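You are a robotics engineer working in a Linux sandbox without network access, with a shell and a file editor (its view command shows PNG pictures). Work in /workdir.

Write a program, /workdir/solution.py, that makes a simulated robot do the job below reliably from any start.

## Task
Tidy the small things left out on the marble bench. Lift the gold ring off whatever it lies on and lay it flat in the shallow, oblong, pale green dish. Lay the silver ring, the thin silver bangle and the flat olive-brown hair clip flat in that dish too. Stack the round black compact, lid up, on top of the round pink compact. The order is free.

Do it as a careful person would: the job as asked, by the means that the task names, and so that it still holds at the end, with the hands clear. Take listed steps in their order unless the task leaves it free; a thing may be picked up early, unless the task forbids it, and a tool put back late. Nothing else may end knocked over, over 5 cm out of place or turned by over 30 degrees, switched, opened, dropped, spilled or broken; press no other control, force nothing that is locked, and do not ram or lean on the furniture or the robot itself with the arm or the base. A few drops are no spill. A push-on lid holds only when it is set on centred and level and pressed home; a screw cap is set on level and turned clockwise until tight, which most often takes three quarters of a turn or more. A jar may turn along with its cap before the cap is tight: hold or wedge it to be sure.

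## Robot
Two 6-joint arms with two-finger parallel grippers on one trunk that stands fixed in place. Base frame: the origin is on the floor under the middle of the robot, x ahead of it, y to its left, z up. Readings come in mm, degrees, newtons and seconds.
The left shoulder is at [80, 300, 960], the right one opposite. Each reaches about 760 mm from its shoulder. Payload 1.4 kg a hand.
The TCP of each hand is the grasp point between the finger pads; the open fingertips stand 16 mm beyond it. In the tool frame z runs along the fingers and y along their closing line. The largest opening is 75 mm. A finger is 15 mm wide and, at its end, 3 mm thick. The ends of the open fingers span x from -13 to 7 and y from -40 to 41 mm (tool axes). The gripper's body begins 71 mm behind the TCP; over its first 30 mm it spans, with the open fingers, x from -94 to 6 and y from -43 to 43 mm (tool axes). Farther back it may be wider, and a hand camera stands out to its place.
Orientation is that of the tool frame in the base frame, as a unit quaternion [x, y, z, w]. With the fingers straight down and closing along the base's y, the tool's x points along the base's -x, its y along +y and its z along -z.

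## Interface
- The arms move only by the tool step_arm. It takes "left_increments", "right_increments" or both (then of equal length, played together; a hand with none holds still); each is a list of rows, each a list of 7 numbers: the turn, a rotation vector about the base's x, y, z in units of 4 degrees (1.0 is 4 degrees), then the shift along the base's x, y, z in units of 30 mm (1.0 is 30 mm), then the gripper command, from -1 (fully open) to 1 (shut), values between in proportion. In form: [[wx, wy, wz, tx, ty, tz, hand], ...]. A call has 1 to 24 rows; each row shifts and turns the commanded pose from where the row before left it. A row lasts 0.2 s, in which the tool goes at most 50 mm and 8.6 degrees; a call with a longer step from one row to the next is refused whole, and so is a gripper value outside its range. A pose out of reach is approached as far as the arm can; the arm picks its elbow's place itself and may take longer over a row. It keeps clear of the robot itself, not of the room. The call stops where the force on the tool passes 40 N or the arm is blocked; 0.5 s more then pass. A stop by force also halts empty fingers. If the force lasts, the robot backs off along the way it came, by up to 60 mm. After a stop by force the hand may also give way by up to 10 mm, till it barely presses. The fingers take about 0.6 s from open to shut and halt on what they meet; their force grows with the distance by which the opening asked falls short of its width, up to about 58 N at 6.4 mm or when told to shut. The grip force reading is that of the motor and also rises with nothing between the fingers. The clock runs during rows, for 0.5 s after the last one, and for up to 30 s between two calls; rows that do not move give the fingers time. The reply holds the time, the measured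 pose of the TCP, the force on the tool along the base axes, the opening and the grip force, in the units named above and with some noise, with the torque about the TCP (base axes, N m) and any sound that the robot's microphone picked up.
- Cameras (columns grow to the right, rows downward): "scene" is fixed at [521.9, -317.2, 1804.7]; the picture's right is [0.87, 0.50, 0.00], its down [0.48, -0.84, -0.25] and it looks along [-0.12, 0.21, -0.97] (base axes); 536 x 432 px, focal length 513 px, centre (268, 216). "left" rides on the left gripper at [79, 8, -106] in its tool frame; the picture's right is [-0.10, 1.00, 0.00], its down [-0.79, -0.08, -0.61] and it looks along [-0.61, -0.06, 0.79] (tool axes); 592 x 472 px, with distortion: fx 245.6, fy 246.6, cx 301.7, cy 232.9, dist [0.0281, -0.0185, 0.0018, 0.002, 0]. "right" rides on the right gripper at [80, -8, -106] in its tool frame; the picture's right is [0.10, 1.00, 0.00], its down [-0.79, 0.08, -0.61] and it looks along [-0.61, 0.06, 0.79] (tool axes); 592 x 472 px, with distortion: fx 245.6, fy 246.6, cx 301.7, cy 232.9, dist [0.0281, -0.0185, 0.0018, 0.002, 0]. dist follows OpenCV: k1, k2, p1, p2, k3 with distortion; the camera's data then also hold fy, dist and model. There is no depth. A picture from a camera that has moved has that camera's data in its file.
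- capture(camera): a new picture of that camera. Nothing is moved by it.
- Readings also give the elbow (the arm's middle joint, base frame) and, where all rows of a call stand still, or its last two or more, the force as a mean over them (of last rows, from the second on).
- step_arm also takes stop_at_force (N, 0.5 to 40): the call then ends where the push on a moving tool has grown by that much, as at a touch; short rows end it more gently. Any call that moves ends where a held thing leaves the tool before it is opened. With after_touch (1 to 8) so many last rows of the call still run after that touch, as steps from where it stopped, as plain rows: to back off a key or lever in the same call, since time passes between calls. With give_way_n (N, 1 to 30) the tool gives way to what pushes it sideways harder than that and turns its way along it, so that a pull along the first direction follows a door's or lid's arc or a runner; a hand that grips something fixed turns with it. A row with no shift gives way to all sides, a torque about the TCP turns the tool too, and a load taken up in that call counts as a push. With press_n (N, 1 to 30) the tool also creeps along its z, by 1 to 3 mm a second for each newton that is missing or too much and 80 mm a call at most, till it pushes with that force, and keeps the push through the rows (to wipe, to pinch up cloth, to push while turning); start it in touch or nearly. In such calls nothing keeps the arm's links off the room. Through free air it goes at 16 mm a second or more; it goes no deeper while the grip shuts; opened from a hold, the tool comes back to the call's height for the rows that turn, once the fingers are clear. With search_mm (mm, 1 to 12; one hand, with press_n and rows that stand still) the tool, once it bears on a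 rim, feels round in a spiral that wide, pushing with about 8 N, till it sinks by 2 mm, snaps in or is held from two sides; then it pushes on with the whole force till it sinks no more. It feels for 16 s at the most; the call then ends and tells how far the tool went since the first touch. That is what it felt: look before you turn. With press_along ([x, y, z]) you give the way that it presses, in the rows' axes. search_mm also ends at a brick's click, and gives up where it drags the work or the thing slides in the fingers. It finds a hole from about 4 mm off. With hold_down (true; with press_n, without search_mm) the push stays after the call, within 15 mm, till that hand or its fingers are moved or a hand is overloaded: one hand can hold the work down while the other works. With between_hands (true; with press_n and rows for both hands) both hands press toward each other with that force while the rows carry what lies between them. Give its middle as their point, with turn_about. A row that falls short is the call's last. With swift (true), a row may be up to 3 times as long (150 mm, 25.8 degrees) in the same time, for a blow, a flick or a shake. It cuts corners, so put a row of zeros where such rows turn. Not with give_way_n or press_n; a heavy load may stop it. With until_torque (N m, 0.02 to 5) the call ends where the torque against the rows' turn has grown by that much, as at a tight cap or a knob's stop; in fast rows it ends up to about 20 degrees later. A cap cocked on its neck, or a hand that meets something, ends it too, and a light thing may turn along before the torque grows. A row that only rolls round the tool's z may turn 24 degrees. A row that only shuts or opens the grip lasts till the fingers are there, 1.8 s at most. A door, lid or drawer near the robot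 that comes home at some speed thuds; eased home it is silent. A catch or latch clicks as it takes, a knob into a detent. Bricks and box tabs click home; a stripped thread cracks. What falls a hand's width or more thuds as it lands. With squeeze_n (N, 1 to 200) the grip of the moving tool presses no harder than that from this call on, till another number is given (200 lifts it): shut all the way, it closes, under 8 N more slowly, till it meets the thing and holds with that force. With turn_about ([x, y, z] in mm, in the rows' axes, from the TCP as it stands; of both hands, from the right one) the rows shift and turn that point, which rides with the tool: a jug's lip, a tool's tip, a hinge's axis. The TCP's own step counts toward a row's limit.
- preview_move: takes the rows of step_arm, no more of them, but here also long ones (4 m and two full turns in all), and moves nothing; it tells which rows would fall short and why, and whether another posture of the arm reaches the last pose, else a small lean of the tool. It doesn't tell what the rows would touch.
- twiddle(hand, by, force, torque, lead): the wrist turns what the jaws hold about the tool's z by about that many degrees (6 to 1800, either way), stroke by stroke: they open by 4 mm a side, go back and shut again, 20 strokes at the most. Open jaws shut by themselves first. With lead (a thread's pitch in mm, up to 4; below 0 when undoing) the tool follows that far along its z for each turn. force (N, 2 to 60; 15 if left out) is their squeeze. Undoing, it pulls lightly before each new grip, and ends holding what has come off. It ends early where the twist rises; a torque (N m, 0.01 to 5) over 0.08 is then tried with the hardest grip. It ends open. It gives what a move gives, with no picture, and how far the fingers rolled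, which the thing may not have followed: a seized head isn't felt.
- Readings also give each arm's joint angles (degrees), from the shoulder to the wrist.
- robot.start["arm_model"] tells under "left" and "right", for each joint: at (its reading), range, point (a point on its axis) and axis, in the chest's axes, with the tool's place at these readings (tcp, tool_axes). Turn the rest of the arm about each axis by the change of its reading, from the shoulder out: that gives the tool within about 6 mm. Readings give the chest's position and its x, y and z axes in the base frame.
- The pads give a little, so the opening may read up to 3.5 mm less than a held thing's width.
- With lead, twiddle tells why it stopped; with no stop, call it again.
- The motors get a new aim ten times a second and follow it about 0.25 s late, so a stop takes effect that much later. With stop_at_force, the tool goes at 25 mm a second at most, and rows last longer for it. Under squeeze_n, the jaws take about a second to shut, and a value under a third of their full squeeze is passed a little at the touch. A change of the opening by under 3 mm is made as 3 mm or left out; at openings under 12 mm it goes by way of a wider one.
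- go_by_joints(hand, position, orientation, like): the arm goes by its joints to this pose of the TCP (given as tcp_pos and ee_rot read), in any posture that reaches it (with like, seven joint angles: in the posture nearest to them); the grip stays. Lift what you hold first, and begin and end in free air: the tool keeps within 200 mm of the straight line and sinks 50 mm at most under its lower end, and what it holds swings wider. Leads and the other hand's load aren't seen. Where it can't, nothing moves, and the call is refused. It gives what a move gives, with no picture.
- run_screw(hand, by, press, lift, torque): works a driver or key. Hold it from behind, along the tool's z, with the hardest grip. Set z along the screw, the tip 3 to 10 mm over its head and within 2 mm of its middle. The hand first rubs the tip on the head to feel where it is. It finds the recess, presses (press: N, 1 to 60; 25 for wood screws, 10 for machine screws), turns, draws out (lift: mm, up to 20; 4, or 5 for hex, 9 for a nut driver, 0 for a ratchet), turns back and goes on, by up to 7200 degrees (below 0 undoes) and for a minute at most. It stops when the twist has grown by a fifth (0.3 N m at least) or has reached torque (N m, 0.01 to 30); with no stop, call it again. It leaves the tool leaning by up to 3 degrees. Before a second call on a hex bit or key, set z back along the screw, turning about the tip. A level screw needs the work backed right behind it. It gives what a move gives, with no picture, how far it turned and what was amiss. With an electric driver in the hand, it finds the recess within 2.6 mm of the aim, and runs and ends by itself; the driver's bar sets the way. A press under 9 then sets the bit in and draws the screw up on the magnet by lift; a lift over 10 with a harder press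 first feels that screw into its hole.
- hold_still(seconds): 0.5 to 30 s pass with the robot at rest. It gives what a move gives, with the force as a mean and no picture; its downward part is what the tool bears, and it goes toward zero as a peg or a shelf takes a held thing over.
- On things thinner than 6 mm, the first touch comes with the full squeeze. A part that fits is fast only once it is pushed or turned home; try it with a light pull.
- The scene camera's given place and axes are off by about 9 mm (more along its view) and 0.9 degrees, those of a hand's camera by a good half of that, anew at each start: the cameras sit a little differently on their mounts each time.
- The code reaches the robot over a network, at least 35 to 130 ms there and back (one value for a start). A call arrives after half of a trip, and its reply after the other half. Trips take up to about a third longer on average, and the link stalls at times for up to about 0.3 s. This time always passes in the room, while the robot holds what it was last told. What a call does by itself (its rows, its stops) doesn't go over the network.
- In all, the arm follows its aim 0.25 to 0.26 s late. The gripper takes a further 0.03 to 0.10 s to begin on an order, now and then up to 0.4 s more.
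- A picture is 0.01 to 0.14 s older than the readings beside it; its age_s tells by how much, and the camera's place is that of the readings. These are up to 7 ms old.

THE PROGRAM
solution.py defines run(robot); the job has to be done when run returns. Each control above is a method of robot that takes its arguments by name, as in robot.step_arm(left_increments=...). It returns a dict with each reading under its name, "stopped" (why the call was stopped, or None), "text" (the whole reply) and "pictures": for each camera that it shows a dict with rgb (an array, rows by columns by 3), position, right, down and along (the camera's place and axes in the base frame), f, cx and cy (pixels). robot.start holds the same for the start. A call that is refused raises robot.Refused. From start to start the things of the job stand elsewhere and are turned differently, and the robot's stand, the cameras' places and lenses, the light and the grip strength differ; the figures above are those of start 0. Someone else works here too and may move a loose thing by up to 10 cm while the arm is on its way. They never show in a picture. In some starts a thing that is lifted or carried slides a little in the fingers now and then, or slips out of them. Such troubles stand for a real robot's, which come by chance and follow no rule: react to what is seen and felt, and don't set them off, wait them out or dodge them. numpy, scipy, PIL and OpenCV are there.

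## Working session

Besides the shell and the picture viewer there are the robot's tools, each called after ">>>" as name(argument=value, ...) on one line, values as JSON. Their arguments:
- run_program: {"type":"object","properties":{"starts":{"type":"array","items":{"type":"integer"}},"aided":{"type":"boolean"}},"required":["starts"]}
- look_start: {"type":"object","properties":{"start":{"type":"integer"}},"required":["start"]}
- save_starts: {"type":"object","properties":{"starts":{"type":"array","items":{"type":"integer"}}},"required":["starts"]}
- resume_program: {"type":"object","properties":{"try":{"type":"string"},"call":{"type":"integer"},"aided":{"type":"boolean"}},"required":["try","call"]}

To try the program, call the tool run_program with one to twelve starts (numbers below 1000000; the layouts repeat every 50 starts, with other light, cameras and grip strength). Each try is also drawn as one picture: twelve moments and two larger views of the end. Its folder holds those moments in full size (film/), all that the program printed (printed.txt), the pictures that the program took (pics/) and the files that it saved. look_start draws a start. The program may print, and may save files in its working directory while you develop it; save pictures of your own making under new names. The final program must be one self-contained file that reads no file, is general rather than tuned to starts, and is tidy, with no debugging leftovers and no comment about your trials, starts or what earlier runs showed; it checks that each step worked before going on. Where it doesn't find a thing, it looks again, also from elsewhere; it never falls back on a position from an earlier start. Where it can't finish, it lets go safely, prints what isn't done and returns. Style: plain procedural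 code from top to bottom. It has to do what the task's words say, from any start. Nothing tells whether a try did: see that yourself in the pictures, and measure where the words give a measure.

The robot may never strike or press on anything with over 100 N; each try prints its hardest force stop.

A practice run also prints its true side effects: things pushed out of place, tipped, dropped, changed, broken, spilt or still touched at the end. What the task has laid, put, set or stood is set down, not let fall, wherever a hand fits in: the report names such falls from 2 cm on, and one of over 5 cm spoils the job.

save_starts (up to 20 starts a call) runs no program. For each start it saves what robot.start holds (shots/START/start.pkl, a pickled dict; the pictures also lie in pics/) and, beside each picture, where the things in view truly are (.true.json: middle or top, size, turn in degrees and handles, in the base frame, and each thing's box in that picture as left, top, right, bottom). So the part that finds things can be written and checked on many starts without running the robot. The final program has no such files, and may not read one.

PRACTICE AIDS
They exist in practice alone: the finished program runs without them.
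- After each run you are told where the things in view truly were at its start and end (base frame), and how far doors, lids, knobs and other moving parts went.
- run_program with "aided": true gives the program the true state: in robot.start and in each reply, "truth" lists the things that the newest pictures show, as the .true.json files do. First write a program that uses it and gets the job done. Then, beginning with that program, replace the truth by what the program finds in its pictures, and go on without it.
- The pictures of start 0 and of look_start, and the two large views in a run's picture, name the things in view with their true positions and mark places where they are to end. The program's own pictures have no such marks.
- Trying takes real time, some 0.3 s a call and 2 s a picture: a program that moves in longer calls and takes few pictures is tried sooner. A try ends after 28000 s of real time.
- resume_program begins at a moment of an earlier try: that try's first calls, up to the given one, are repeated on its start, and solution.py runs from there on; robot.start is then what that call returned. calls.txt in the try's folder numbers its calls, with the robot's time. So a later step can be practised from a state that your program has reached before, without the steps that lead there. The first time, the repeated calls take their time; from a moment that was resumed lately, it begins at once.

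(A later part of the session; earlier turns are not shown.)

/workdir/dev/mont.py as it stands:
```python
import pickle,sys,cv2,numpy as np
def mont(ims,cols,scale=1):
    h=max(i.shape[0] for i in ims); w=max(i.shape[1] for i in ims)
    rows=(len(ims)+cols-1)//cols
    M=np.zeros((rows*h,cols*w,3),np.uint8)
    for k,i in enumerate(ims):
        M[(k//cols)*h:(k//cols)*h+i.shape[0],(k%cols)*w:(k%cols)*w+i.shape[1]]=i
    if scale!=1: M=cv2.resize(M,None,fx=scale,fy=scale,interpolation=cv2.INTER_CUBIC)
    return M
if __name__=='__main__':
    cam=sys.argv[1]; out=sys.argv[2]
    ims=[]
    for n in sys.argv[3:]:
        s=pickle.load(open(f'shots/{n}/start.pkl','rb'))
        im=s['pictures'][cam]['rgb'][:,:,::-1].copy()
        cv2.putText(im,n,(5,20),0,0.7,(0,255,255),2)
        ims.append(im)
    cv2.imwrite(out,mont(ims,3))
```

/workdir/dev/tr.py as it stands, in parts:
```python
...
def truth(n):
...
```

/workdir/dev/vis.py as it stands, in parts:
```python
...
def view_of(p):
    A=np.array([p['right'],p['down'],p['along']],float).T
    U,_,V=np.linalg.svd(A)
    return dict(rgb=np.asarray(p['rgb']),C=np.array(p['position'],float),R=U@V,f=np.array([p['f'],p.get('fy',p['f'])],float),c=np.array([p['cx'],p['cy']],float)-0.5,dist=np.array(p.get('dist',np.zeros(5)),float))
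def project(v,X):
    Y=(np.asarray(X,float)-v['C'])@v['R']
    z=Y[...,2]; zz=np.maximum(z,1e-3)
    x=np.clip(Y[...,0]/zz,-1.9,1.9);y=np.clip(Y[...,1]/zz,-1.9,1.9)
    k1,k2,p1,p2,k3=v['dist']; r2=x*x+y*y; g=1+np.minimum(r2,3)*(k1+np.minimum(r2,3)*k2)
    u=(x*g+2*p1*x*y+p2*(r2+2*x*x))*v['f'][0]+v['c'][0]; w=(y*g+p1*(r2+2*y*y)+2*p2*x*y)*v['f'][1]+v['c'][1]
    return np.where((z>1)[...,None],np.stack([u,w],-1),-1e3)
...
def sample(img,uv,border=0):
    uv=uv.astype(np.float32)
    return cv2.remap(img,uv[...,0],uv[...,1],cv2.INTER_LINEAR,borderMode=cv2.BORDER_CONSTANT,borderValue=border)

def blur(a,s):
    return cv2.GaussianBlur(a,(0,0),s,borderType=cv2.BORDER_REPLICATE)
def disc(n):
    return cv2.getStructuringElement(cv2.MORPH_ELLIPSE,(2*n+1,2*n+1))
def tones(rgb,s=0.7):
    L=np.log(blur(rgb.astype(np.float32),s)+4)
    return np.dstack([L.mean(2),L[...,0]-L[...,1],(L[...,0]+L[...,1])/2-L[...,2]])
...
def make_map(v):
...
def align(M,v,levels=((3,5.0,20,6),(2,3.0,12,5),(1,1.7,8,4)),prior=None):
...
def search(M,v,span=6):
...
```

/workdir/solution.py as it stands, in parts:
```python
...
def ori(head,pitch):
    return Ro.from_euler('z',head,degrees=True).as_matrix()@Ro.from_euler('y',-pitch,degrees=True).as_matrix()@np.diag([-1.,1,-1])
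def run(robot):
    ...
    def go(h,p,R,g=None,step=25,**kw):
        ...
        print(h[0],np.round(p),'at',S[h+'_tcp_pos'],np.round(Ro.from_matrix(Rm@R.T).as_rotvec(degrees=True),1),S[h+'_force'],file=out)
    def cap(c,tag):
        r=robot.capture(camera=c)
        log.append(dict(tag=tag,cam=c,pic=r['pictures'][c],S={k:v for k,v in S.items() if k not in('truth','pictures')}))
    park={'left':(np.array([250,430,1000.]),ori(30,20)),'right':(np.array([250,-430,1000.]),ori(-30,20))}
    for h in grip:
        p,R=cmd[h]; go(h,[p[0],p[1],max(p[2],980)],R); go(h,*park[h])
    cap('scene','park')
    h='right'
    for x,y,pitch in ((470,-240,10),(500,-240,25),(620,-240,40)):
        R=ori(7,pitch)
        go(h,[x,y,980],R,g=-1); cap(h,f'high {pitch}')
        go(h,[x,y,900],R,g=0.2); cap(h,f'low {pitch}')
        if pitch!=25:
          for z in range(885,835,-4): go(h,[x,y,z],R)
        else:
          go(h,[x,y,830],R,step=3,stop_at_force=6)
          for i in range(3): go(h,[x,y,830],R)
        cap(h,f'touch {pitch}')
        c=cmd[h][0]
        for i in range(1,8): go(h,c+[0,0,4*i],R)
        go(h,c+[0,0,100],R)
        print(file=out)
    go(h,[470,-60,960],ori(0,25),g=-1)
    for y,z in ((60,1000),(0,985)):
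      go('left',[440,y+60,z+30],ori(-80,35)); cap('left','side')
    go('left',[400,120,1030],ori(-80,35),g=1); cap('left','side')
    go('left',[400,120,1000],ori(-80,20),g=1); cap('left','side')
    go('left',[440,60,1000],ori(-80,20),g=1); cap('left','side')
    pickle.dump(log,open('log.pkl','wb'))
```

View /workdir/v/a.png

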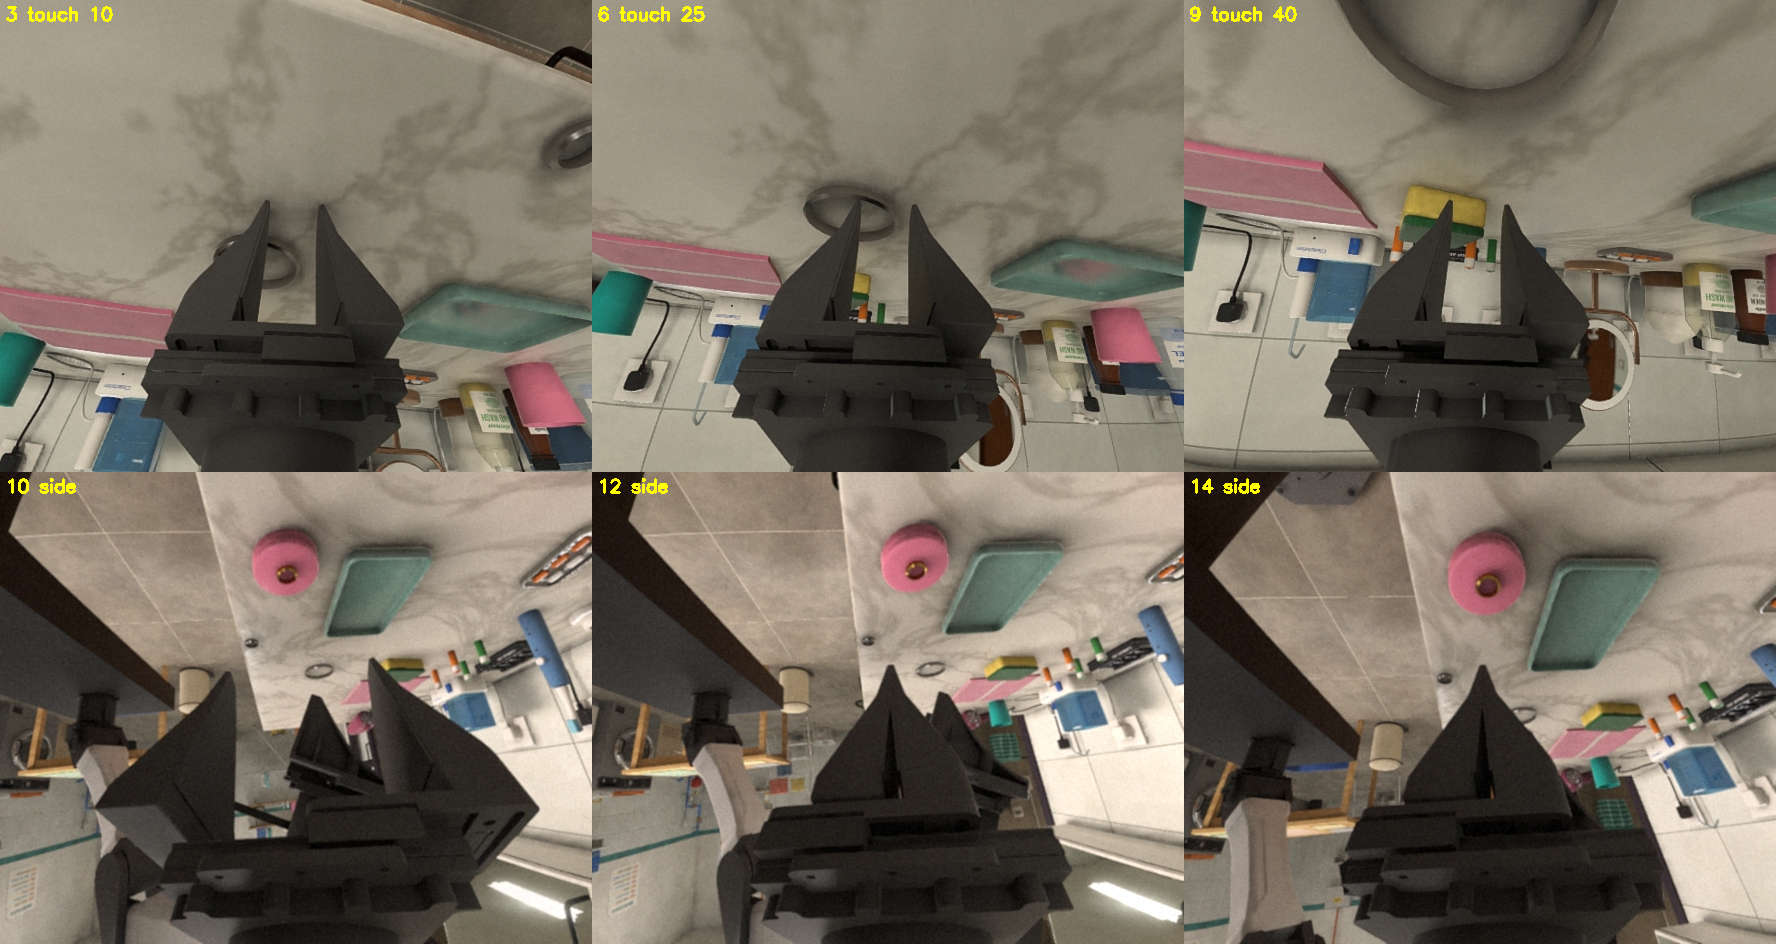

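```bash
cd /workdir; python3 - <<'E'
import pickle,sys,cv2,numpy as np
sys.path.insert(0,'dev')
from mont import mont
ims=[]
for run,k in (('runs/005_start15',1),('runs/005_start15',3),('runs/004_start0',7),('runs/004_start4',25)):
    L=pickle.load(open(run+'/log.pkl','rb'))
    ims.append(cv2.resize(L[k]['pic']['rgb'][170:270,205:405,::-1],None,fx=4,fy=4,interpolation=cv2.INTER_CUBIC))
M=mont(ims,2); cv2.imwrite('v/a.png',(255*(M/255.)**0.6).astype(np.uint8))
E
python3 - <<'E'
s=open('/workdir/solution.py').read()
a=s.index("    h='right'\n")
s=s[:a]+'''    h='right'
    for x,y,pitch in ((440,-350,0),(470,-350,15),(500,-350,30),(530,-350,40),(560,-350,45),(560,-350,50),(560,-350,55),(560,-350,60)):
        R=ori(-6,pitch)
        go(h,[x,y,950],R,g=-1); cap(h,f'high {pitch}')
        go(h,[x,y,895],R,g=0.7)
        z=885
        while z>820:
            z0=S[h+'_tcp_pos'][2]; go(h,[x,y,z],R); z-=4
            if S[h+'_force'][2]>5.5: break
        cap(h,f'touch {pitch}')
        go(h,[x,y,950],R)
        print(file=out)
    go(h,[470,-90,960],ori(0,25),g=-1); go(h,[470,-90,905],ori(0,25),g=-1)
    go('left',[430,200,1030],ori(-80,60),g=-1)
    for p,pitch in (([430,70,1020],60),([400,70,1000],65),([470,40,1000],65)):
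      go('left',p,ori(-80,pitch)); cap('left','side')
    cap('scene','side')
    pickle.dump(log,open('log.pkl','wb'))
'''
open('/workdir/solution.py','w').write(s)
E
```

```text
(no output)
```

View /workdir/v/a.png

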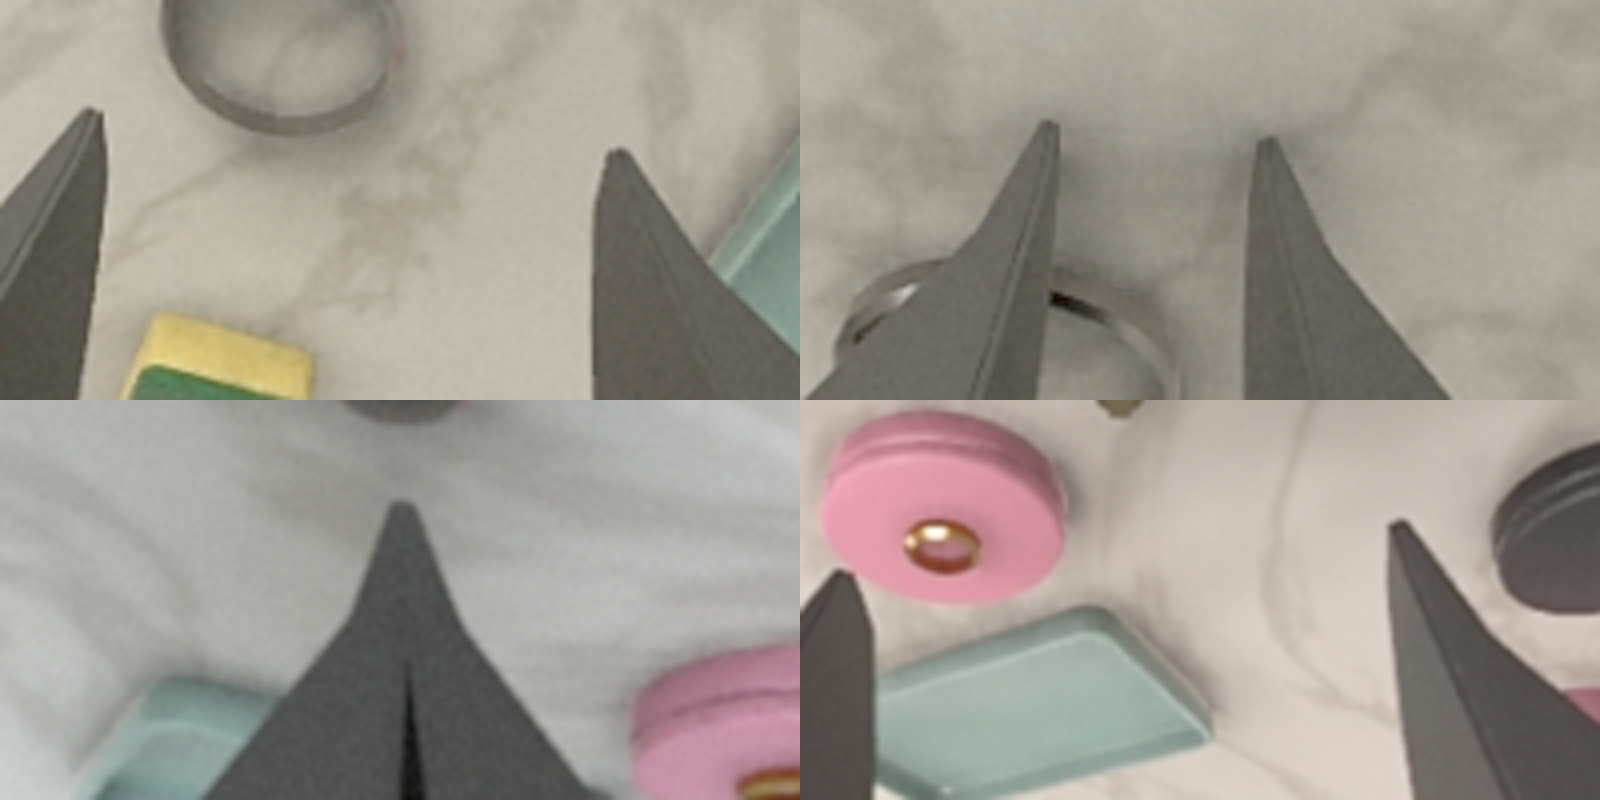

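>>> run_program(starts=[15])

```text
start 15: the program ran to its end; ended at 111 s after 124 calls; force stops 0; side effects: none; picture: runs/006_start15/film.png
truly, at the start (base frame, mm): gold ring middle [450.0, 30.0, 871.0], turned -90.0 degrees; jewellery dish top [565.0, -30.0, 854.0], turned -90.0 degrees; silver ring middle [399.0, -127.0, 853.0], turned -91.0 degrees; bangle middle [535.0, -257.0, 854.0], turned 5.0 degrees; hair clip middle [465.0, 250.0, 854.0], turned 90.0 degrees; powder compact middle [543.0, 234.0, 855.0], turned 45.0 degrees; powder compact middle [450.0, 30.0, 855.0], turned -90.0 degrees; compact lid middle [450.0, 30.0, 865.0], turned to -0.0 degrees (shut 0.0, open 115.0); hair clip jaw middle [465.0, 253.0, 857.0], turned to -0.0 degrees (shut 0.0, open 28.0); compact lid middle [543.0, 234.0, 865.0], turned to -0.0 degrees (shut 0.0, open 115.0); jewellery dish middle [565.0, -30.0, 858.0], turned -90.0 degrees
truly, at the end (base frame, mm): gold ring middle [450.0, 30.0, 871.0], turned -90.0 degrees; jewellery dish top [565.0, -30.0, 854.0], turned -90.0 degrees; silver ring middle [399.0, -127.0, 853.0], turned -91.0 degrees; bangle middle [535.0, -257.0, 854.0], turned 5.0 degrees; powder compact middle [543.0, 234.0, 855.0], turned 45.0 degrees; powder compact middle [450.0, 30.0, 855.0], turned -90.0 degrees; jewellery dish middle [565.0, -30.0, 858.0], turned -90.0 degrees; compact lid middle [450.0, 30.0, 865.0], turned to -0.0 degrees (shut 0.0, open 115.0); compact lid middle [543.0, 234.0, 865.0], turned to -0.0 degrees (shut 0.0, open 115.0); mixing cup middle [700.0, 170.0, 885.0], turned -90.0 degrees; sponge middle [720.0, -260.0, 866.0]; vitamin caplet middle [793.0, 5.0, 857.0], turned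 -90.0 degrees; travel bottle cap middle [710.0, 280.0, 968.0], turned -80.0 degrees; vitamin caplet middle [793.0, 30.0, 857.0], turned -90.0 degrees; travel bottle middle [710.0, 280.0, 911.0], turned -80.0 degrees; vitamin caplet middle [793.0, 55.0, 857.0], turned -90.0 degrees
truly, parts that move: compact lid turns from 0 (shut) to 115 (open) degrees: -0 at the start, -0 to -0 on the way, -0 at the end; hair clip jaw turns from 0 (shut) to 28 (open) degrees: -0 at the start, -0 to -0 on the way, -0 at the end; compact lid turns from 0 (shut) to 115 (open) degrees: -0 at the start, -0 to -0 on the way, -0 at the end; Sunday lid turns from 0 (shut) to 120 (open) degrees: -0 at the start, -0 to -0 on the way, -0 at the end; compact lid turns from 0 (shut) to 115 (open) degrees: -0 at the start, -0 to -0 on the way, -0 at the end; dental drawer slides from 0 (shut) to 336 (open) mm: 0 at the start, 0 to 0 on the way, 0 at the end
```

```bash
cd /workdir; cat >> dev/vis.py <<'E'

def rays(v,uv):
    K=np.array([[v['f'][0],0,v['c'][0]],[0,v['f'][1],v['c'][1]],[0,0,1]])
    n=cv2.undistortPoints(np.asarray(uv,float).reshape(-1,1,2),K,v['dist']).reshape(-1,2)
    return np.c_[n,np.ones(len(n))]@v['R'].T
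def finger_tips(v,Rt):
    """pixel of each open fingertip"""
    g=blur(v['rgb'].astype(np.float32).mean(2),0.6)
    out=[]
    for sgn in (-1,1):
        p=project(dict(v,R=Rt.T@v['R'],C=Rt.T@(v['C']-v['tcp'])),np.array([[3,sgn*39,16.],[3,sgn*39,0]]))
        x0,y0=(p[0]+[-45,-50]).astype(int); box=cv2.resize(g[y0:y0+110,x0:x0+90],None,fx=4,fy=4,interpolation=cv2.INTER_CUBIC)
        dark,light=np.percentile(box,6),np.percentile(box[:200],70)
        n,lab=cv2.connectedComponents(cv2.morphologyEx((box<(dark+light)/2).astype(np.uint8),cv2.MORPH_OPEN,disc(3)))
        k=np.bincount(lab[-1][lab[-1]>0],minlength=2).argmax(); ys,xs=np.nonzero(lab==k)
        top=ys.min(); x=int(xs[ys<top+6].mean())
        near=box[max(top-16,0):top+50,max(x-24,0):x+24]
        th=(np.percentile(near,8)+np.median(near[:10]))/2
        m=(cv2.dilate((lab==k).astype(np.uint8),disc(5))>0)&(box<th); ys,xs=np.nonzero(m)
        top=np.sort(ys)[8]; sel=(ys<top+10)
        out.append([x0+(xs[sel].mean()+.5)/4-.5,y0+(top+.5)/4-.5])
    return np.array(out)
def tip_centre(v,Rt,tips,width):
    d=rays(v,tips)@Rt; A=[];b=[]
    for di,sgn in zip(d,(-1,1)):
        di=di/np.linalg.norm(di); P=np.eye(3)-np.outer(di,di); A.append(P); b.append(-P@[0,sgn*(width/2+1.0),0])
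    x,res,*_=np.linalg.lstsq(np.vstack(A),np.concatenate(b),rcond=None)
    return x,np.sqrt(res[0])
E
cat > dev/t1.py <<'E'
import sys,pickle; sys.path.insert(0,'dev')
from vis import *; from mont import mont
from scipy.spatial.transform import Rotation as Ro
np.set_printoptions(precision=1,suppress=True,linewidth=200)
L=pickle.load(open('runs/006_start15/log.pkl','rb'))
M=make_map(view_of(L[0]['pic']))
for k,l in enumerate(L):
    if l['cam']!='right': continue
    v=view_of(l['pic']); S=l['S']; v['tcp']=np.array(S['right_tcp_pos']); Rt=Ro.from_quat(S['right_ee_rot']).as_matrix()
    if 'high' in l['tag']:
        u,sc,H=max((align(M,c[1]) for c in search(M,v)[:3]),key=lambda x:x[1]); dC=u['C']-v['C']; dR=u['R']@v['R'].T
    else: u,sc,H=align(M,dict(v,C=v['C']+dC,R=dR@v['R']))
    if 'high' in l['tag']:
        tips=finger_tips(v,Rt); x,res=tip_centre(v,Rt,tips,S['right_gripper_width'])
        if k==1: xc=v['R'].T@Rt@x
        print('   ',tips.ravel(),x,'%.2f'%res,Rt.T@(v['C']-v['tcp'])+x,end=' ')
    tip=u['C']+u['R']@xc; Rr=u['R']@v['R'].T@Rt
    print(l['tag'],'%.2f'%sc,'tcp',v['tcp'],'cam z %.1f'%(u['C'][2]-850),'tip',tip-[0,0,850],'pitch %.1f roll %.1f'%(np.degrees(np.arcsin(-Rr[2,0])),np.degrees(np.arcsin(Rr[2,1]))),S['right_force'][2])
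ims=[cv2.resize(l['pic']['rgb'][60:330,130:470,::-1],None,fx=2,fy=2,interpolation=cv2.INTER_CUBIC)[::-1,::-1] for l in L[-4:-1]]+[L[-1]['pic']['rgb'][:,:,::-1]]
M=mont(ims,2); cv2.imwrite('v/a.png',(255*(M/255.)**0.6).astype(np.uint8))
E
python3 dev/t1.py
```

```text
    [227.2 196.6 359.4 206.9] [-73.6   3.2 124. ] 0.25 [ 6.4 -4.1 17.3] high 0 0.88 tcp [ 437.9 -350.4  951.8] cam z 210.0 tip [ 430.4 -330.2   86.8] pitch 0.6 roll -0.9 -3.0
touch 0 0.78 tcp [ 441.5 -350.5  865.2] cam z 124.5 tip [ 433.7 -329.9    1.4] pitch 0.6 roll -0.7 6.8
    [227.4 196.9 402.3 171.9] [-46.9  10.   94.7] 11.98 [ 32.8   3.2 -12.1] high 15 0.95 tcp [ 469.9 -351.6  946. ] cam z 180.9 tip [ 464.6 -331.5   79.1] pitch 14.4 roll -0.9 1.2
touch 15 0.90 tcp [ 471.5 -350.4  866.9] cam z 101.3 tip [ 466.7 -330.2    1.5] pitch 15.5 roll -0.8 5.8
    [227.  196.9 359.4 206.9] [-73.7   2.7 123.9] 0.43 [ 5.9 -4.7 17.3] high 30 0.93 tcp [ 499.5 -350.8  944.7] cam z 149.4 tip [ 497.9 -331.    76.8] pitch 29.0 roll -1.1 1.3
touch 30 0.86 tcp [ 500.7 -349.9  867.4] cam z 70.9 tip [ 499.1 -329.6    1.6] pitch 30.6 roll -0.9 5.9
    [227.  196.9 369.6 205.6] [-67.8   5.  115.2] 1.28 [11.5 -2.3  8.5] high 40 0.92 tcp [ 528.9 -351.2  944.4] cam z 126.3 tip [ 529.5 -331.3   76.7] pitch 39.2 roll -0.9 0.9
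touch 40 0.87 tcp [ 531.4 -350.6  867.1] cam z 48.4 tip [ 531.8 -329.9    1.5] pitch 40.3 roll -1.1 6.9
    [190.4 190.1 375.6 180.4] [-47.1  -2.7  91.9] 7.44 [ 32.3 -10.1 -14.7] high 45 0.90 tcp [ 556.3 -349.3  949.7] cam z 118.7 tip [ 558.3 -329.4   82.2] pitch 44.7 roll -0.9 -1.0
touch 45 0.64 tcp [ 566.5 -349.7  866. ] cam z 31.0 tip [ 569.2 -329.1    1.4] pitch 47.4 roll -0.9 8.8
    [226.8 196.9 378.9 172.4] [-54.4   6.1 108.3] 13.04 [25.2 -1.4  1.7] high 50 0.90 tcp [ 561.1 -349.5  946.6] cam z 104.3 tip [ 564.4 -329.4   79.1] pitch 49.2 roll -0.8 0.5
touch 50 0.46 tcp [ 567.3 -349.8  865.7] cam z 18.6 tip [ 572.1 -329.1    1.3] pitch 52.5 roll -0.8 7.2
    [227.  196.9 359.5 207.1] [-73.7   2.5 123.6] 0.44 [ 5.8 -4.7 16.9] high 55 0.88 tcp [ 559.5 -349.4  946. ] cam z 92.3 tip [ 564.  -329.2   78.9] pitch 53.9 roll -0.9 0.7
touch 55 0.13 tcp [ 562.8 -349.9  865.7] cam z 3.3 tip [ 565.8 -320.3   -0.6] pitch 57.8 roll -0.6 7.3
    [190.4 150.6 349.9 193.9] [-49.2  -9.  107.2] 9.13 [ 30.2 -16.2   0.3] high 60 0.87 tcp [ 558.9 -349.1  943.3] cam z 78.0 tip [ 564.6 -329.3   76.7] pitch 58.8 roll -0.8 -1.6
touch 60 0.05 tcp [ 561.  -349.6  878.2] cam z 4.1 tip [ 563.6 -319.1   12.9] pitch 62.7 roll -1.6 6.6
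```

View /workdir/v/a.png

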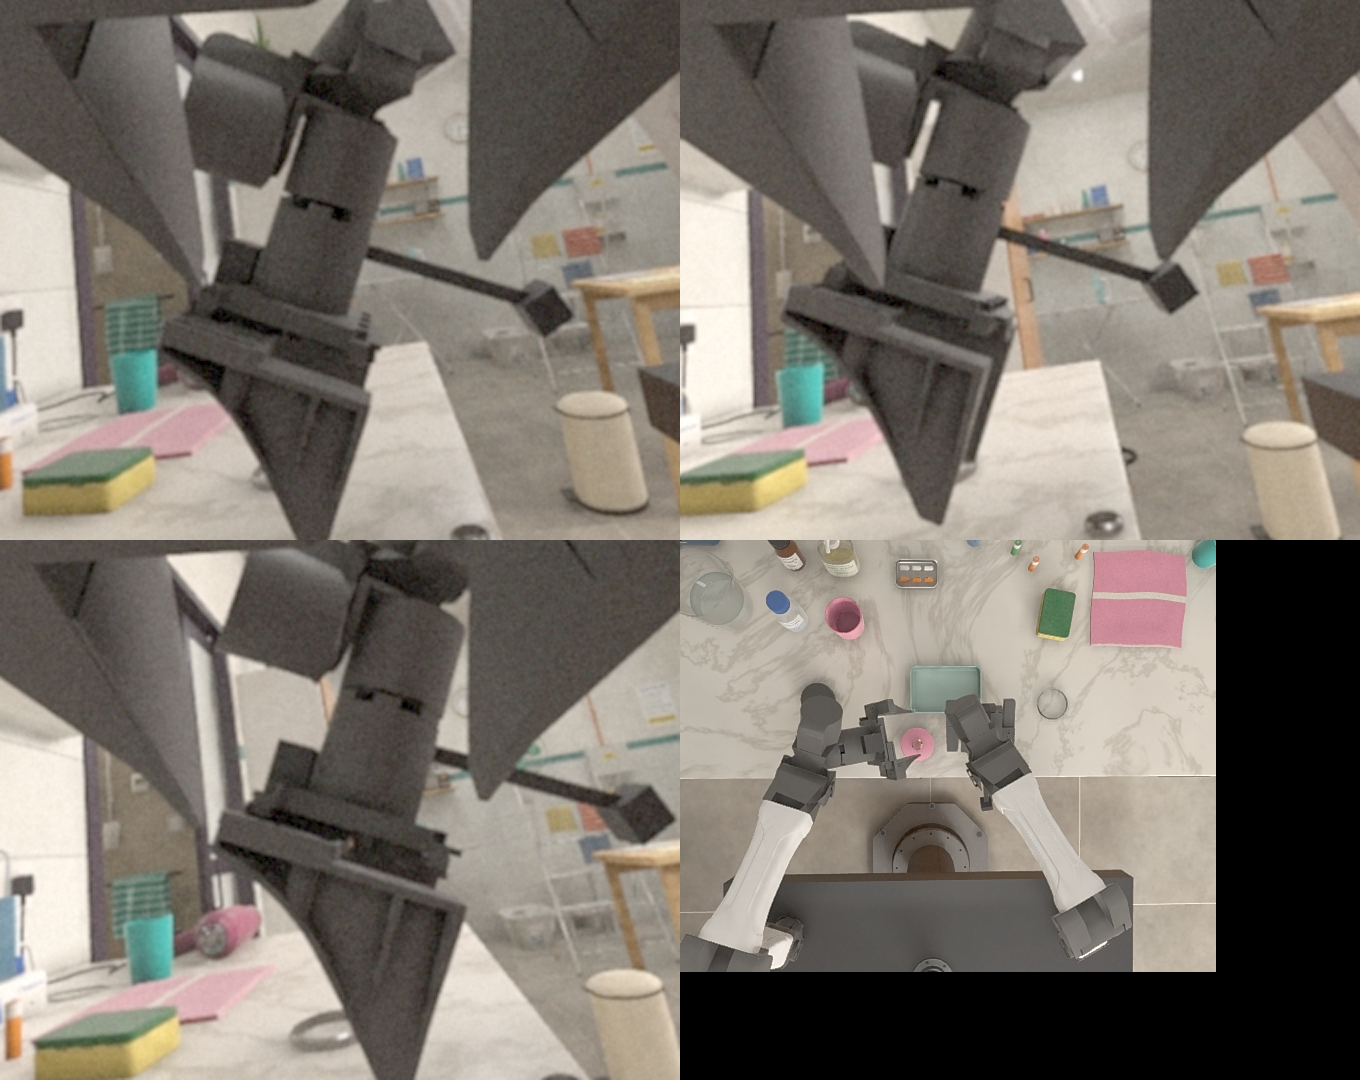

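```bash
cd /workdir
python3 - <<'E'
import pickle,sys,cv2,json,numpy as np
sys.path.insert(0,'dev')
from mont import mont
ims=[]
for name,half in (('silver ring',14),('gold ring',22),('bangle',26),('hair clip',22)):
  for n in range(20):
    s=pickle.load(open(f'shots/{n}/start.pkl','rb')); im=s['pictures']['scene']['rgb'][:,:,::-1]
    b=[t['box'] for t in json.load(open(f'shots/{n}/pics/000_scene.true.json'))['things'] if t['name']==name and 'box' in t]
    if not b: ims.append(np.zeros((150,150,3),np.uint8)); continue
    b=b[0]; c=cv2.getRectSubPix(np.ascontiguousarray(im),(2*half,2*half),((b[0]+b[2])/2-.5,(b[1]+b[3])/2-.5))
    ims.append(cv2.resize(c,(150,150),interpolation=cv2.INTER_CUBIC))
cv2.imwrite('v/a.png',mont(ims,10))
E
```

```text
(no output)
```

View /workdir/v/a.png

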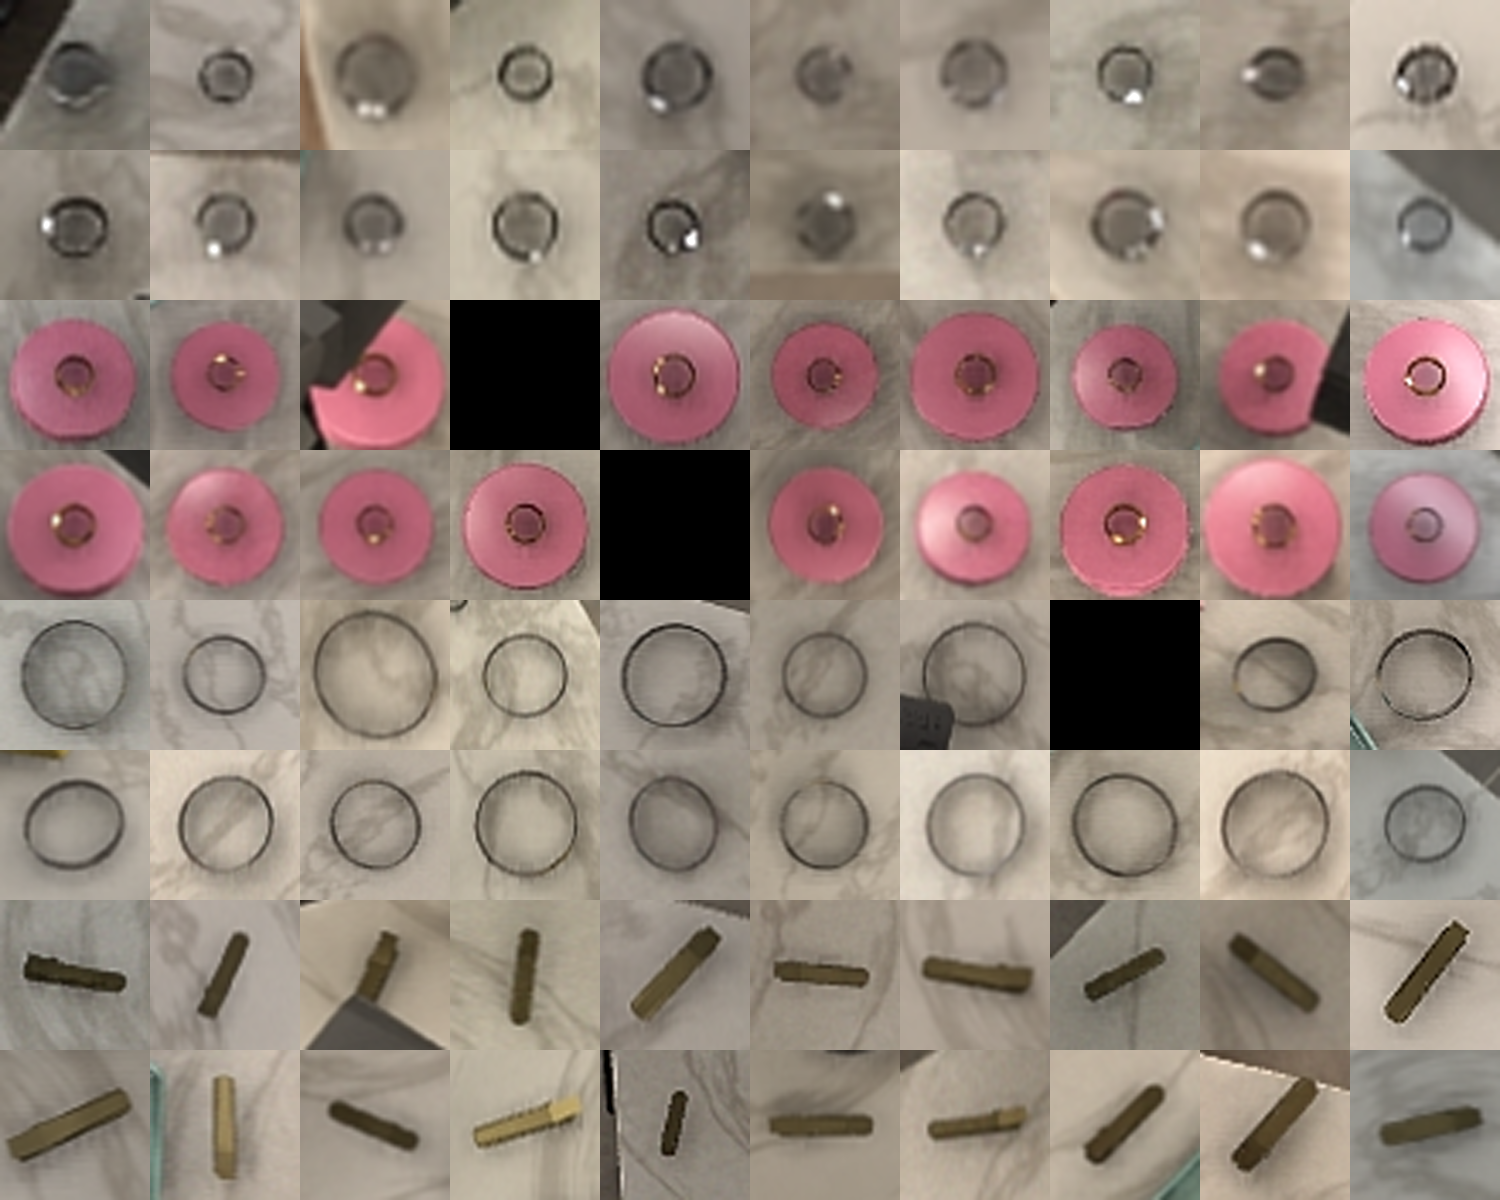

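```bash
cd /workdir
cat > dev/det.py <<'E'
from vis import *
def circle(r,n):
    a=np.arange(n)*2*np.pi/n; d=np.c_[np.cos(a),np.sin(a)]
    return r*d,d
def oblong(a,b,r,step):
    P,N=[],[]
    for k in range(4):
        n=np.array([np.cos(k*np.pi/2),np.sin(k*np.pi/2)]); t=np.array([-n[1],n[0]]); u,w=((a,b),(b,a))[k%2]
        m=max(2,round(2*(w-r)/step))
        for s in (np.arange(m)+.5)/m*2-1: P.append(n*u+t*s*(w-r)); N.append(n)
        c=(n+t)/2**.5; P.append(n*(u-r)+t*(w-r)+c*r); N.append(c)
    return np.array(P),np.array(N)
THINGS={
 'dish':dict(outline=oblong(75,50,10,12),tall=16,mix=(0,-1,0),contrast=.08,half=(75,50)),
 'pink':dict(outline=circle(35,32),tall=17,mix=(0,1,0),contrast=.2,half=(35,35)),
 'black':dict(outline=circle(35,32),tall=17,mix=(-1,0,0),contrast=.5,half=(35,35)),
 'clip':dict(outline=oblong(30,6,2,6),tall=6,mix=(-.35,0,1),contrast=.22,half=(30,6.5)),
 'bangle':dict(outline=circle(33,40),tall=9,mix=(-1,0,0),contrast=.15,half=(33,33),wall=2),
 'gold':dict(outline=circle(11,20),tall=5,mix=(-.6,0,.8),contrast=.2,half=(11,11)),
 'silver':dict(outline=circle(11.5,20),tall=6,mix=(-1,0,0),contrast=.2,half=(11.5,11.5)),
}
def feature(v,name):
    if name not in v:
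        if 'T0' not in v: v['T0']=tones(v['rgb'],0.6)
        v[name]=v['T0']@np.float32(THINGS[name]['mix'])
    return v[name]
def outline_score(v,name,poses,gap,soft=1.0):
    th=THINGS[name]; F=feature(v,name); P,N=th['outline']; out=[]
    h,w=F.shape
    for part in np.array_split(poses,1+len(poses)//8000):
        c,s=np.cos(part[:,3:]),np.sin(part[:,3:])
        n=np.stack([c*N[:,0]-s*N[:,1],s*N[:,0]+c*N[:,1],np.zeros((len(part),len(N)))],-1)
        X=part[:,None,:3]+np.stack([c*P[:,0]-s*P[:,1],s*P[:,0]+c*P[:,1],np.zeros(n.shape[:2])],-1)
        to=v['C']-X; facing=(n*to).sum(-1)>0
        up=np.array([0,0,th['tall']])
        A=X+~facing[...,None]*up
        uv=project(v,A); t=project(v,A+np.cross([0,0,1],n))-uv
        m=np.stack([-t[...,1],t[...,0]],-1)/(np.linalg.norm(t,axis=-1,keepdims=True)+1e-9)*gap
        seen=(uv[...,0]>3)&(uv[...,0]<w-4)&(uv[...,1]>3)&(uv[...,1]<h-4)
        if 'hand' in v: seen&=sample(v['hand'],uv)<.5
        k=th['contrast']*soft
        e=np.tanh((sample(F,uv+m)-sample(F,uv-m))/k)
        if 'wall' in th:
            uw=project(v,X-n*th['wall']+facing[...,None]*up)
            mid=(uv+uw)/2; thin=np.linalg.norm(uv-uw,axis=-1,keepdims=True)<2*gap
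            e=np.tanh((sample(F,np.where(thin,mid,uv+m))-sample(F,uv-m))/k)
            e2=np.tanh((sample(F,np.where(thin,mid,uw-m))-sample(F,uw+m))/k)
            e=np.minimum(e,e2)*.7+.15*(e+e2)
        out.append((e*seen).sum(1)/np.maximum(seen.sum(1),.7*len(P)))
    return np.concatenate(out)
def refine(v,name,pose,reach):
    pose=np.array(pose,float); oblong_=THINGS[name]['half'][0]!=THINGS[name]['half'][1]
    for step in (reach/4,reach/12,reach/36):
        k=np.arange(-4,5)*step
        D=np.stack(np.meshgrid(k,k,[0],k[::2]/THINGS[name]['half'][0] if oblong_ else [0]),-1).reshape(-1,4)
        pose=pose+D[outline_score(v,name,pose+D,1.6 if step>1 else 1.2,2.5).argmax()]
    return pose,outline_score(v,name,pose[None],1.8)[0]
E
cat > dev/d1.py <<'E'
import sys,pickle,time; sys.path.insert(0,'dev')
from det import *; from tr import truth
np.set_printoptions(precision=1,suppress=True,linewidth=200)
KEY=dict(dish='jewellery dish',pink='pink',black='black',clip='hair clip',bangle='bangle',gold='gold ring',silver='silver ring')
for n in range(20):
    v=view_of(pickle.load(open(f'shots/{n}/start.pkl','rb'))['pictures']['scene']); T=truth(n); T.setdefault('gold ring',T['pink'])
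    M=make_map(v); t0=time.time()
    hull=cv2.convexHull(cv2.findNonZero(M['ok'])); B=cv2.dilate(cv2.fillConvexPoly(np.zeros_like(M['ok']),hull,1),disc(3))>0
    G=M['G']; B&=np.minimum(np.hypot(G[...,0]-60,G[...,1]-300),np.hypot(G[...,0]-60,G[...,1]+300))<720
    res={}; line=''
    for name,th in THINGS.items():
        big=th['half'][0]>32 and name!='bangle'; st=2 if big else 1
        X=G[::st,::st][B[::st,::st]]
        if name=='gold': X=X[np.hypot(*(X[:,:2]-res['pink'][0][:2]).T)<30]+[0,0,18]
        if name in('dish','pink','black','clip'):
            F=blur(feature(v,name),1.5 if name=='clip' else 7); f=sample(F,project(v,X[:,None]+[0,0,th['tall']*.7]) if len(X)<30000 else project(v,np.resize(X,(len(X)//100+1,100,3))+[0,0,th['tall']*.7])).ravel()[:len(X)]
            X=X[f>M['tone']@th['mix']+1.3*th['contrast']]
        yaws=np.radians(np.arange(0,180,10)) if name in('dish','clip') else [0]
        P=np.vstack([np.c_[X,np.full(len(X),a)] for a in yaws]); s=outline_score(v,name,P,2.0 if big else 1.5)
        c=[]
        for i in range(4):
            p=P[s.argmax()]; c.append(refine(v,name,p,4)); s[np.hypot(*(P[:,:2]-p[:2]).T)<th['half'][0]]=-1
        c.sort(key=lambda x:-x[1]); res[name]=c[0]+(c[1][1],)
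    A=np.array([res[k][0][:2] for k in THINGS]);Bt=np.array([T[KEY[k]]['centre'][:2] for k in THINGS],float)
    m,_=cv2.estimateAffinePartial2D(A,Bt,ransacReprojThreshold=5); E=np.hypot(*(A@m[:,:2].T+m[:,2]-Bt).T)
    print(n,' '.join(f"{k[:4]} {res[k][1]:.2f}/{res[k][2]:.2f} e{e:.0f}" for k,e in zip(THINGS,E)),'sc %.3f yaw %.0f t%.1f'%(np.hypot(*m[0,:2]),(np.degrees(res['clip'][0][3])-T['hair clip']['yaw']+90)%180-90,time.time()-t0))
E
python3 dev/d1.py
```

```text
0 dish 0.18/0.18 e0 pink 0.03/0.02 e100 blac 0.28/0.27 e324 clip 0.50/0.49 e393 bang 0.45/0.06 e156 gold 0.42/0.31 e112 silv 0.65/0.64 e0 sc 0.474 yaw 68 t4.7
1 dish 0.23/0.18 e0 pink 0.17/0.12 e144 blac 0.26/0.25 e413 clip 0.49/0.42 e181 bang 0.08/-0.04 e131 gold 0.35/0.30 e141 silv 0.68/0.58 e0 sc 0.280 yaw 55 t3.9
2 dish 0.22/0.17 e0 pink 0.05/0.05 e7 blac 0.28/0.24 e383 clip 0.48/0.47 e342 bang 0.04/-0.09 e308 gold 0.47/0.35 e20 silv 0.85/0.77 e0 sc 0.591 yaw -53 t3.6
3 dish 0.25/0.20 e0 pink 0.13/0.12 e191 blac 0.34/0.26 e550 clip 0.54/0.51 e495 bang 0.40/-0.08 e47 gold 0.30/0.26 e199 silv 0.66/0.65 e0 sc 0.688 yaw 33 t4.5
4 dish 0.34/0.14 e0 pink -0.00/-0.02 e105 blac 0.24/0.23 e362 clip 0.56/0.49 e239 bang 0.01/-0.01 e222 gold 0.44/0.40 e116 silv 0.63/0.60 e0 sc 0.371 yaw -65 t3.7
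5 dish 0.21/0.21 e91 pink 0.15/0.15 e2 blac 0.22/0.20 e270 clip 0.34/0.34 e165 bang 0.74/0.18 e331 gold 0.29/0.28 e2 silv 0.61/0.56 e0 sc 0.133 yaw -4 t3.9
6 dish 0.29/0.20 e0 pink 0.17/0.14 e245 blac 0.23/0.22 e311 clip 0.37/0.36 e379 bang 0.28/0.08 e200 gold 0.35/0.25 e240 silv 0.60/0.60 e0 sc 0.296 yaw -0 t3.0
7 dish 0.30/0.22 e136 pink 0.04/0.02 e2 blac 0.31/0.30 e510 clip 0.60/0.55 e352 bang 0.08/0.05 e180 gold 0.27/0.17 e2 silv 0.88/0.78 e0 sc 0.482 yaw 2 t5.2
8 dish 0.30/0.18 e0 pink 0.10/0.10 e192 blac 0.36/0.29 e461 clip 0.67/0.49 e431 bang -0.04/-0.05 e79 gold 0.32/0.27 e207 silv 0.91/0.90 e0 sc 0.620 yaw -38 t5.3
9 dish 0.31/0.27 e0 pink 0.08/0.03 e186 blac 0.34/0.30 e262 clip 0.60/0.57 e443 bang 0.22/0.05 e204 gold 0.37/0.34 e174 silv 0.82/0.74 e0 sc 0.685 yaw -14 t4.3
10 dish 0.28/0.20 e127 pink 0.20/0.09 e2 blac 0.30/0.29 e0 clip 0.68/0.62 e81 bang 0.18/0.05 e355 gold 0.25/0.23 e2 silv 0.86/0.76 e256 sc 0.195 yaw -25 t4.5
11 dish 0.29/0.23 e88 pink 0.11/0.09 e2 blac 0.27/0.22 e170 clip 0.56/0.56 e0 bang -0.02/-0.03 e323 gold 0.40/0.24 e2 silv 0.68/0.63 e264 sc 0.185 yaw 53 t4.8
12 dish 0.17/0.15 e167 pink 0.18/0.17 e1 blac 0.18/0.17 e0 clip 0.49/0.29 e127 bang -0.02/-0.03 e439 gold 0.29/0.27 e1 silv 0.66/0.58 e264 sc 0.109 yaw 46 t3.3
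13 dish 0.27/0.27 e0 pink 0.01/-0.01 e350 blac 0.29/0.29 e446 clip 0.58/0.55 e385 bang 0.68/0.06 e248 gold 0.24/0.24 e345 silv 0.66/0.63 e0 sc 0.641 yaw 17 t5.6
14 dish 0.17/0.14 e0 pink 0.09/0.07 e87 blac 0.30/0.30 e399 clip 0.55/0.53 e384 bang 0.58/0.06 e299 gold 0.45/0.45 e85 silv 0.74/0.69 e0 sc 0.158 yaw 28 t5.3
15 dish 0.24/0.13 e0 pink 0.14/0.12 e167 blac 0.29/0.26 e378 clip 0.53/0.52 e362 bang -0.03/-0.04 e398 gold 0.24/0.23 e160 silv 0.72/0.71 e0 sc 0.373 yaw -0 t5.1
16 dish 0.25/0.23 e0 pink 0.01/0.01 e1002 blac 0.43/0.37 e1055 clip 0.45/0.44 e1185 bang -0.01/-0.05 e1405 gold 0.22/0.18 e924 silv 0.79/0.69 e0 sc 3.261 yaw -42 t5.7
17 dish 0.23/0.19 e116 pink 0.08/0.05 e2 blac 0.25/0.25 e197 clip 0.33/0.33 e0 bang 0.04/-0.02 e241 gold 0.42/0.26 e2 silv 0.58/0.58 e127 sc 0.142 yaw 3 t4.2
18 dish 0.27/0.26 e0 pink 0.11/0.09 e455 blac 0.27/0.27 e413 clip 0.59/0.43 e186 bang -0.03/-0.03 e158 gold 0.21/0.05 e450 silv 0.68/0.62 e0 sc 0.878 yaw -88 t3.4
19 dish 0.31/0.19 e0 pink 0.04/0.03 e1187 blac 0.26/0.18 e1523 clip 0.46/0.46 e982 bang 0.39/-0.02 e398 gold 0.27/0.21 e1121 silv 0.82/0.80 e0 sc 2.628 yaw 39 t3.2
```

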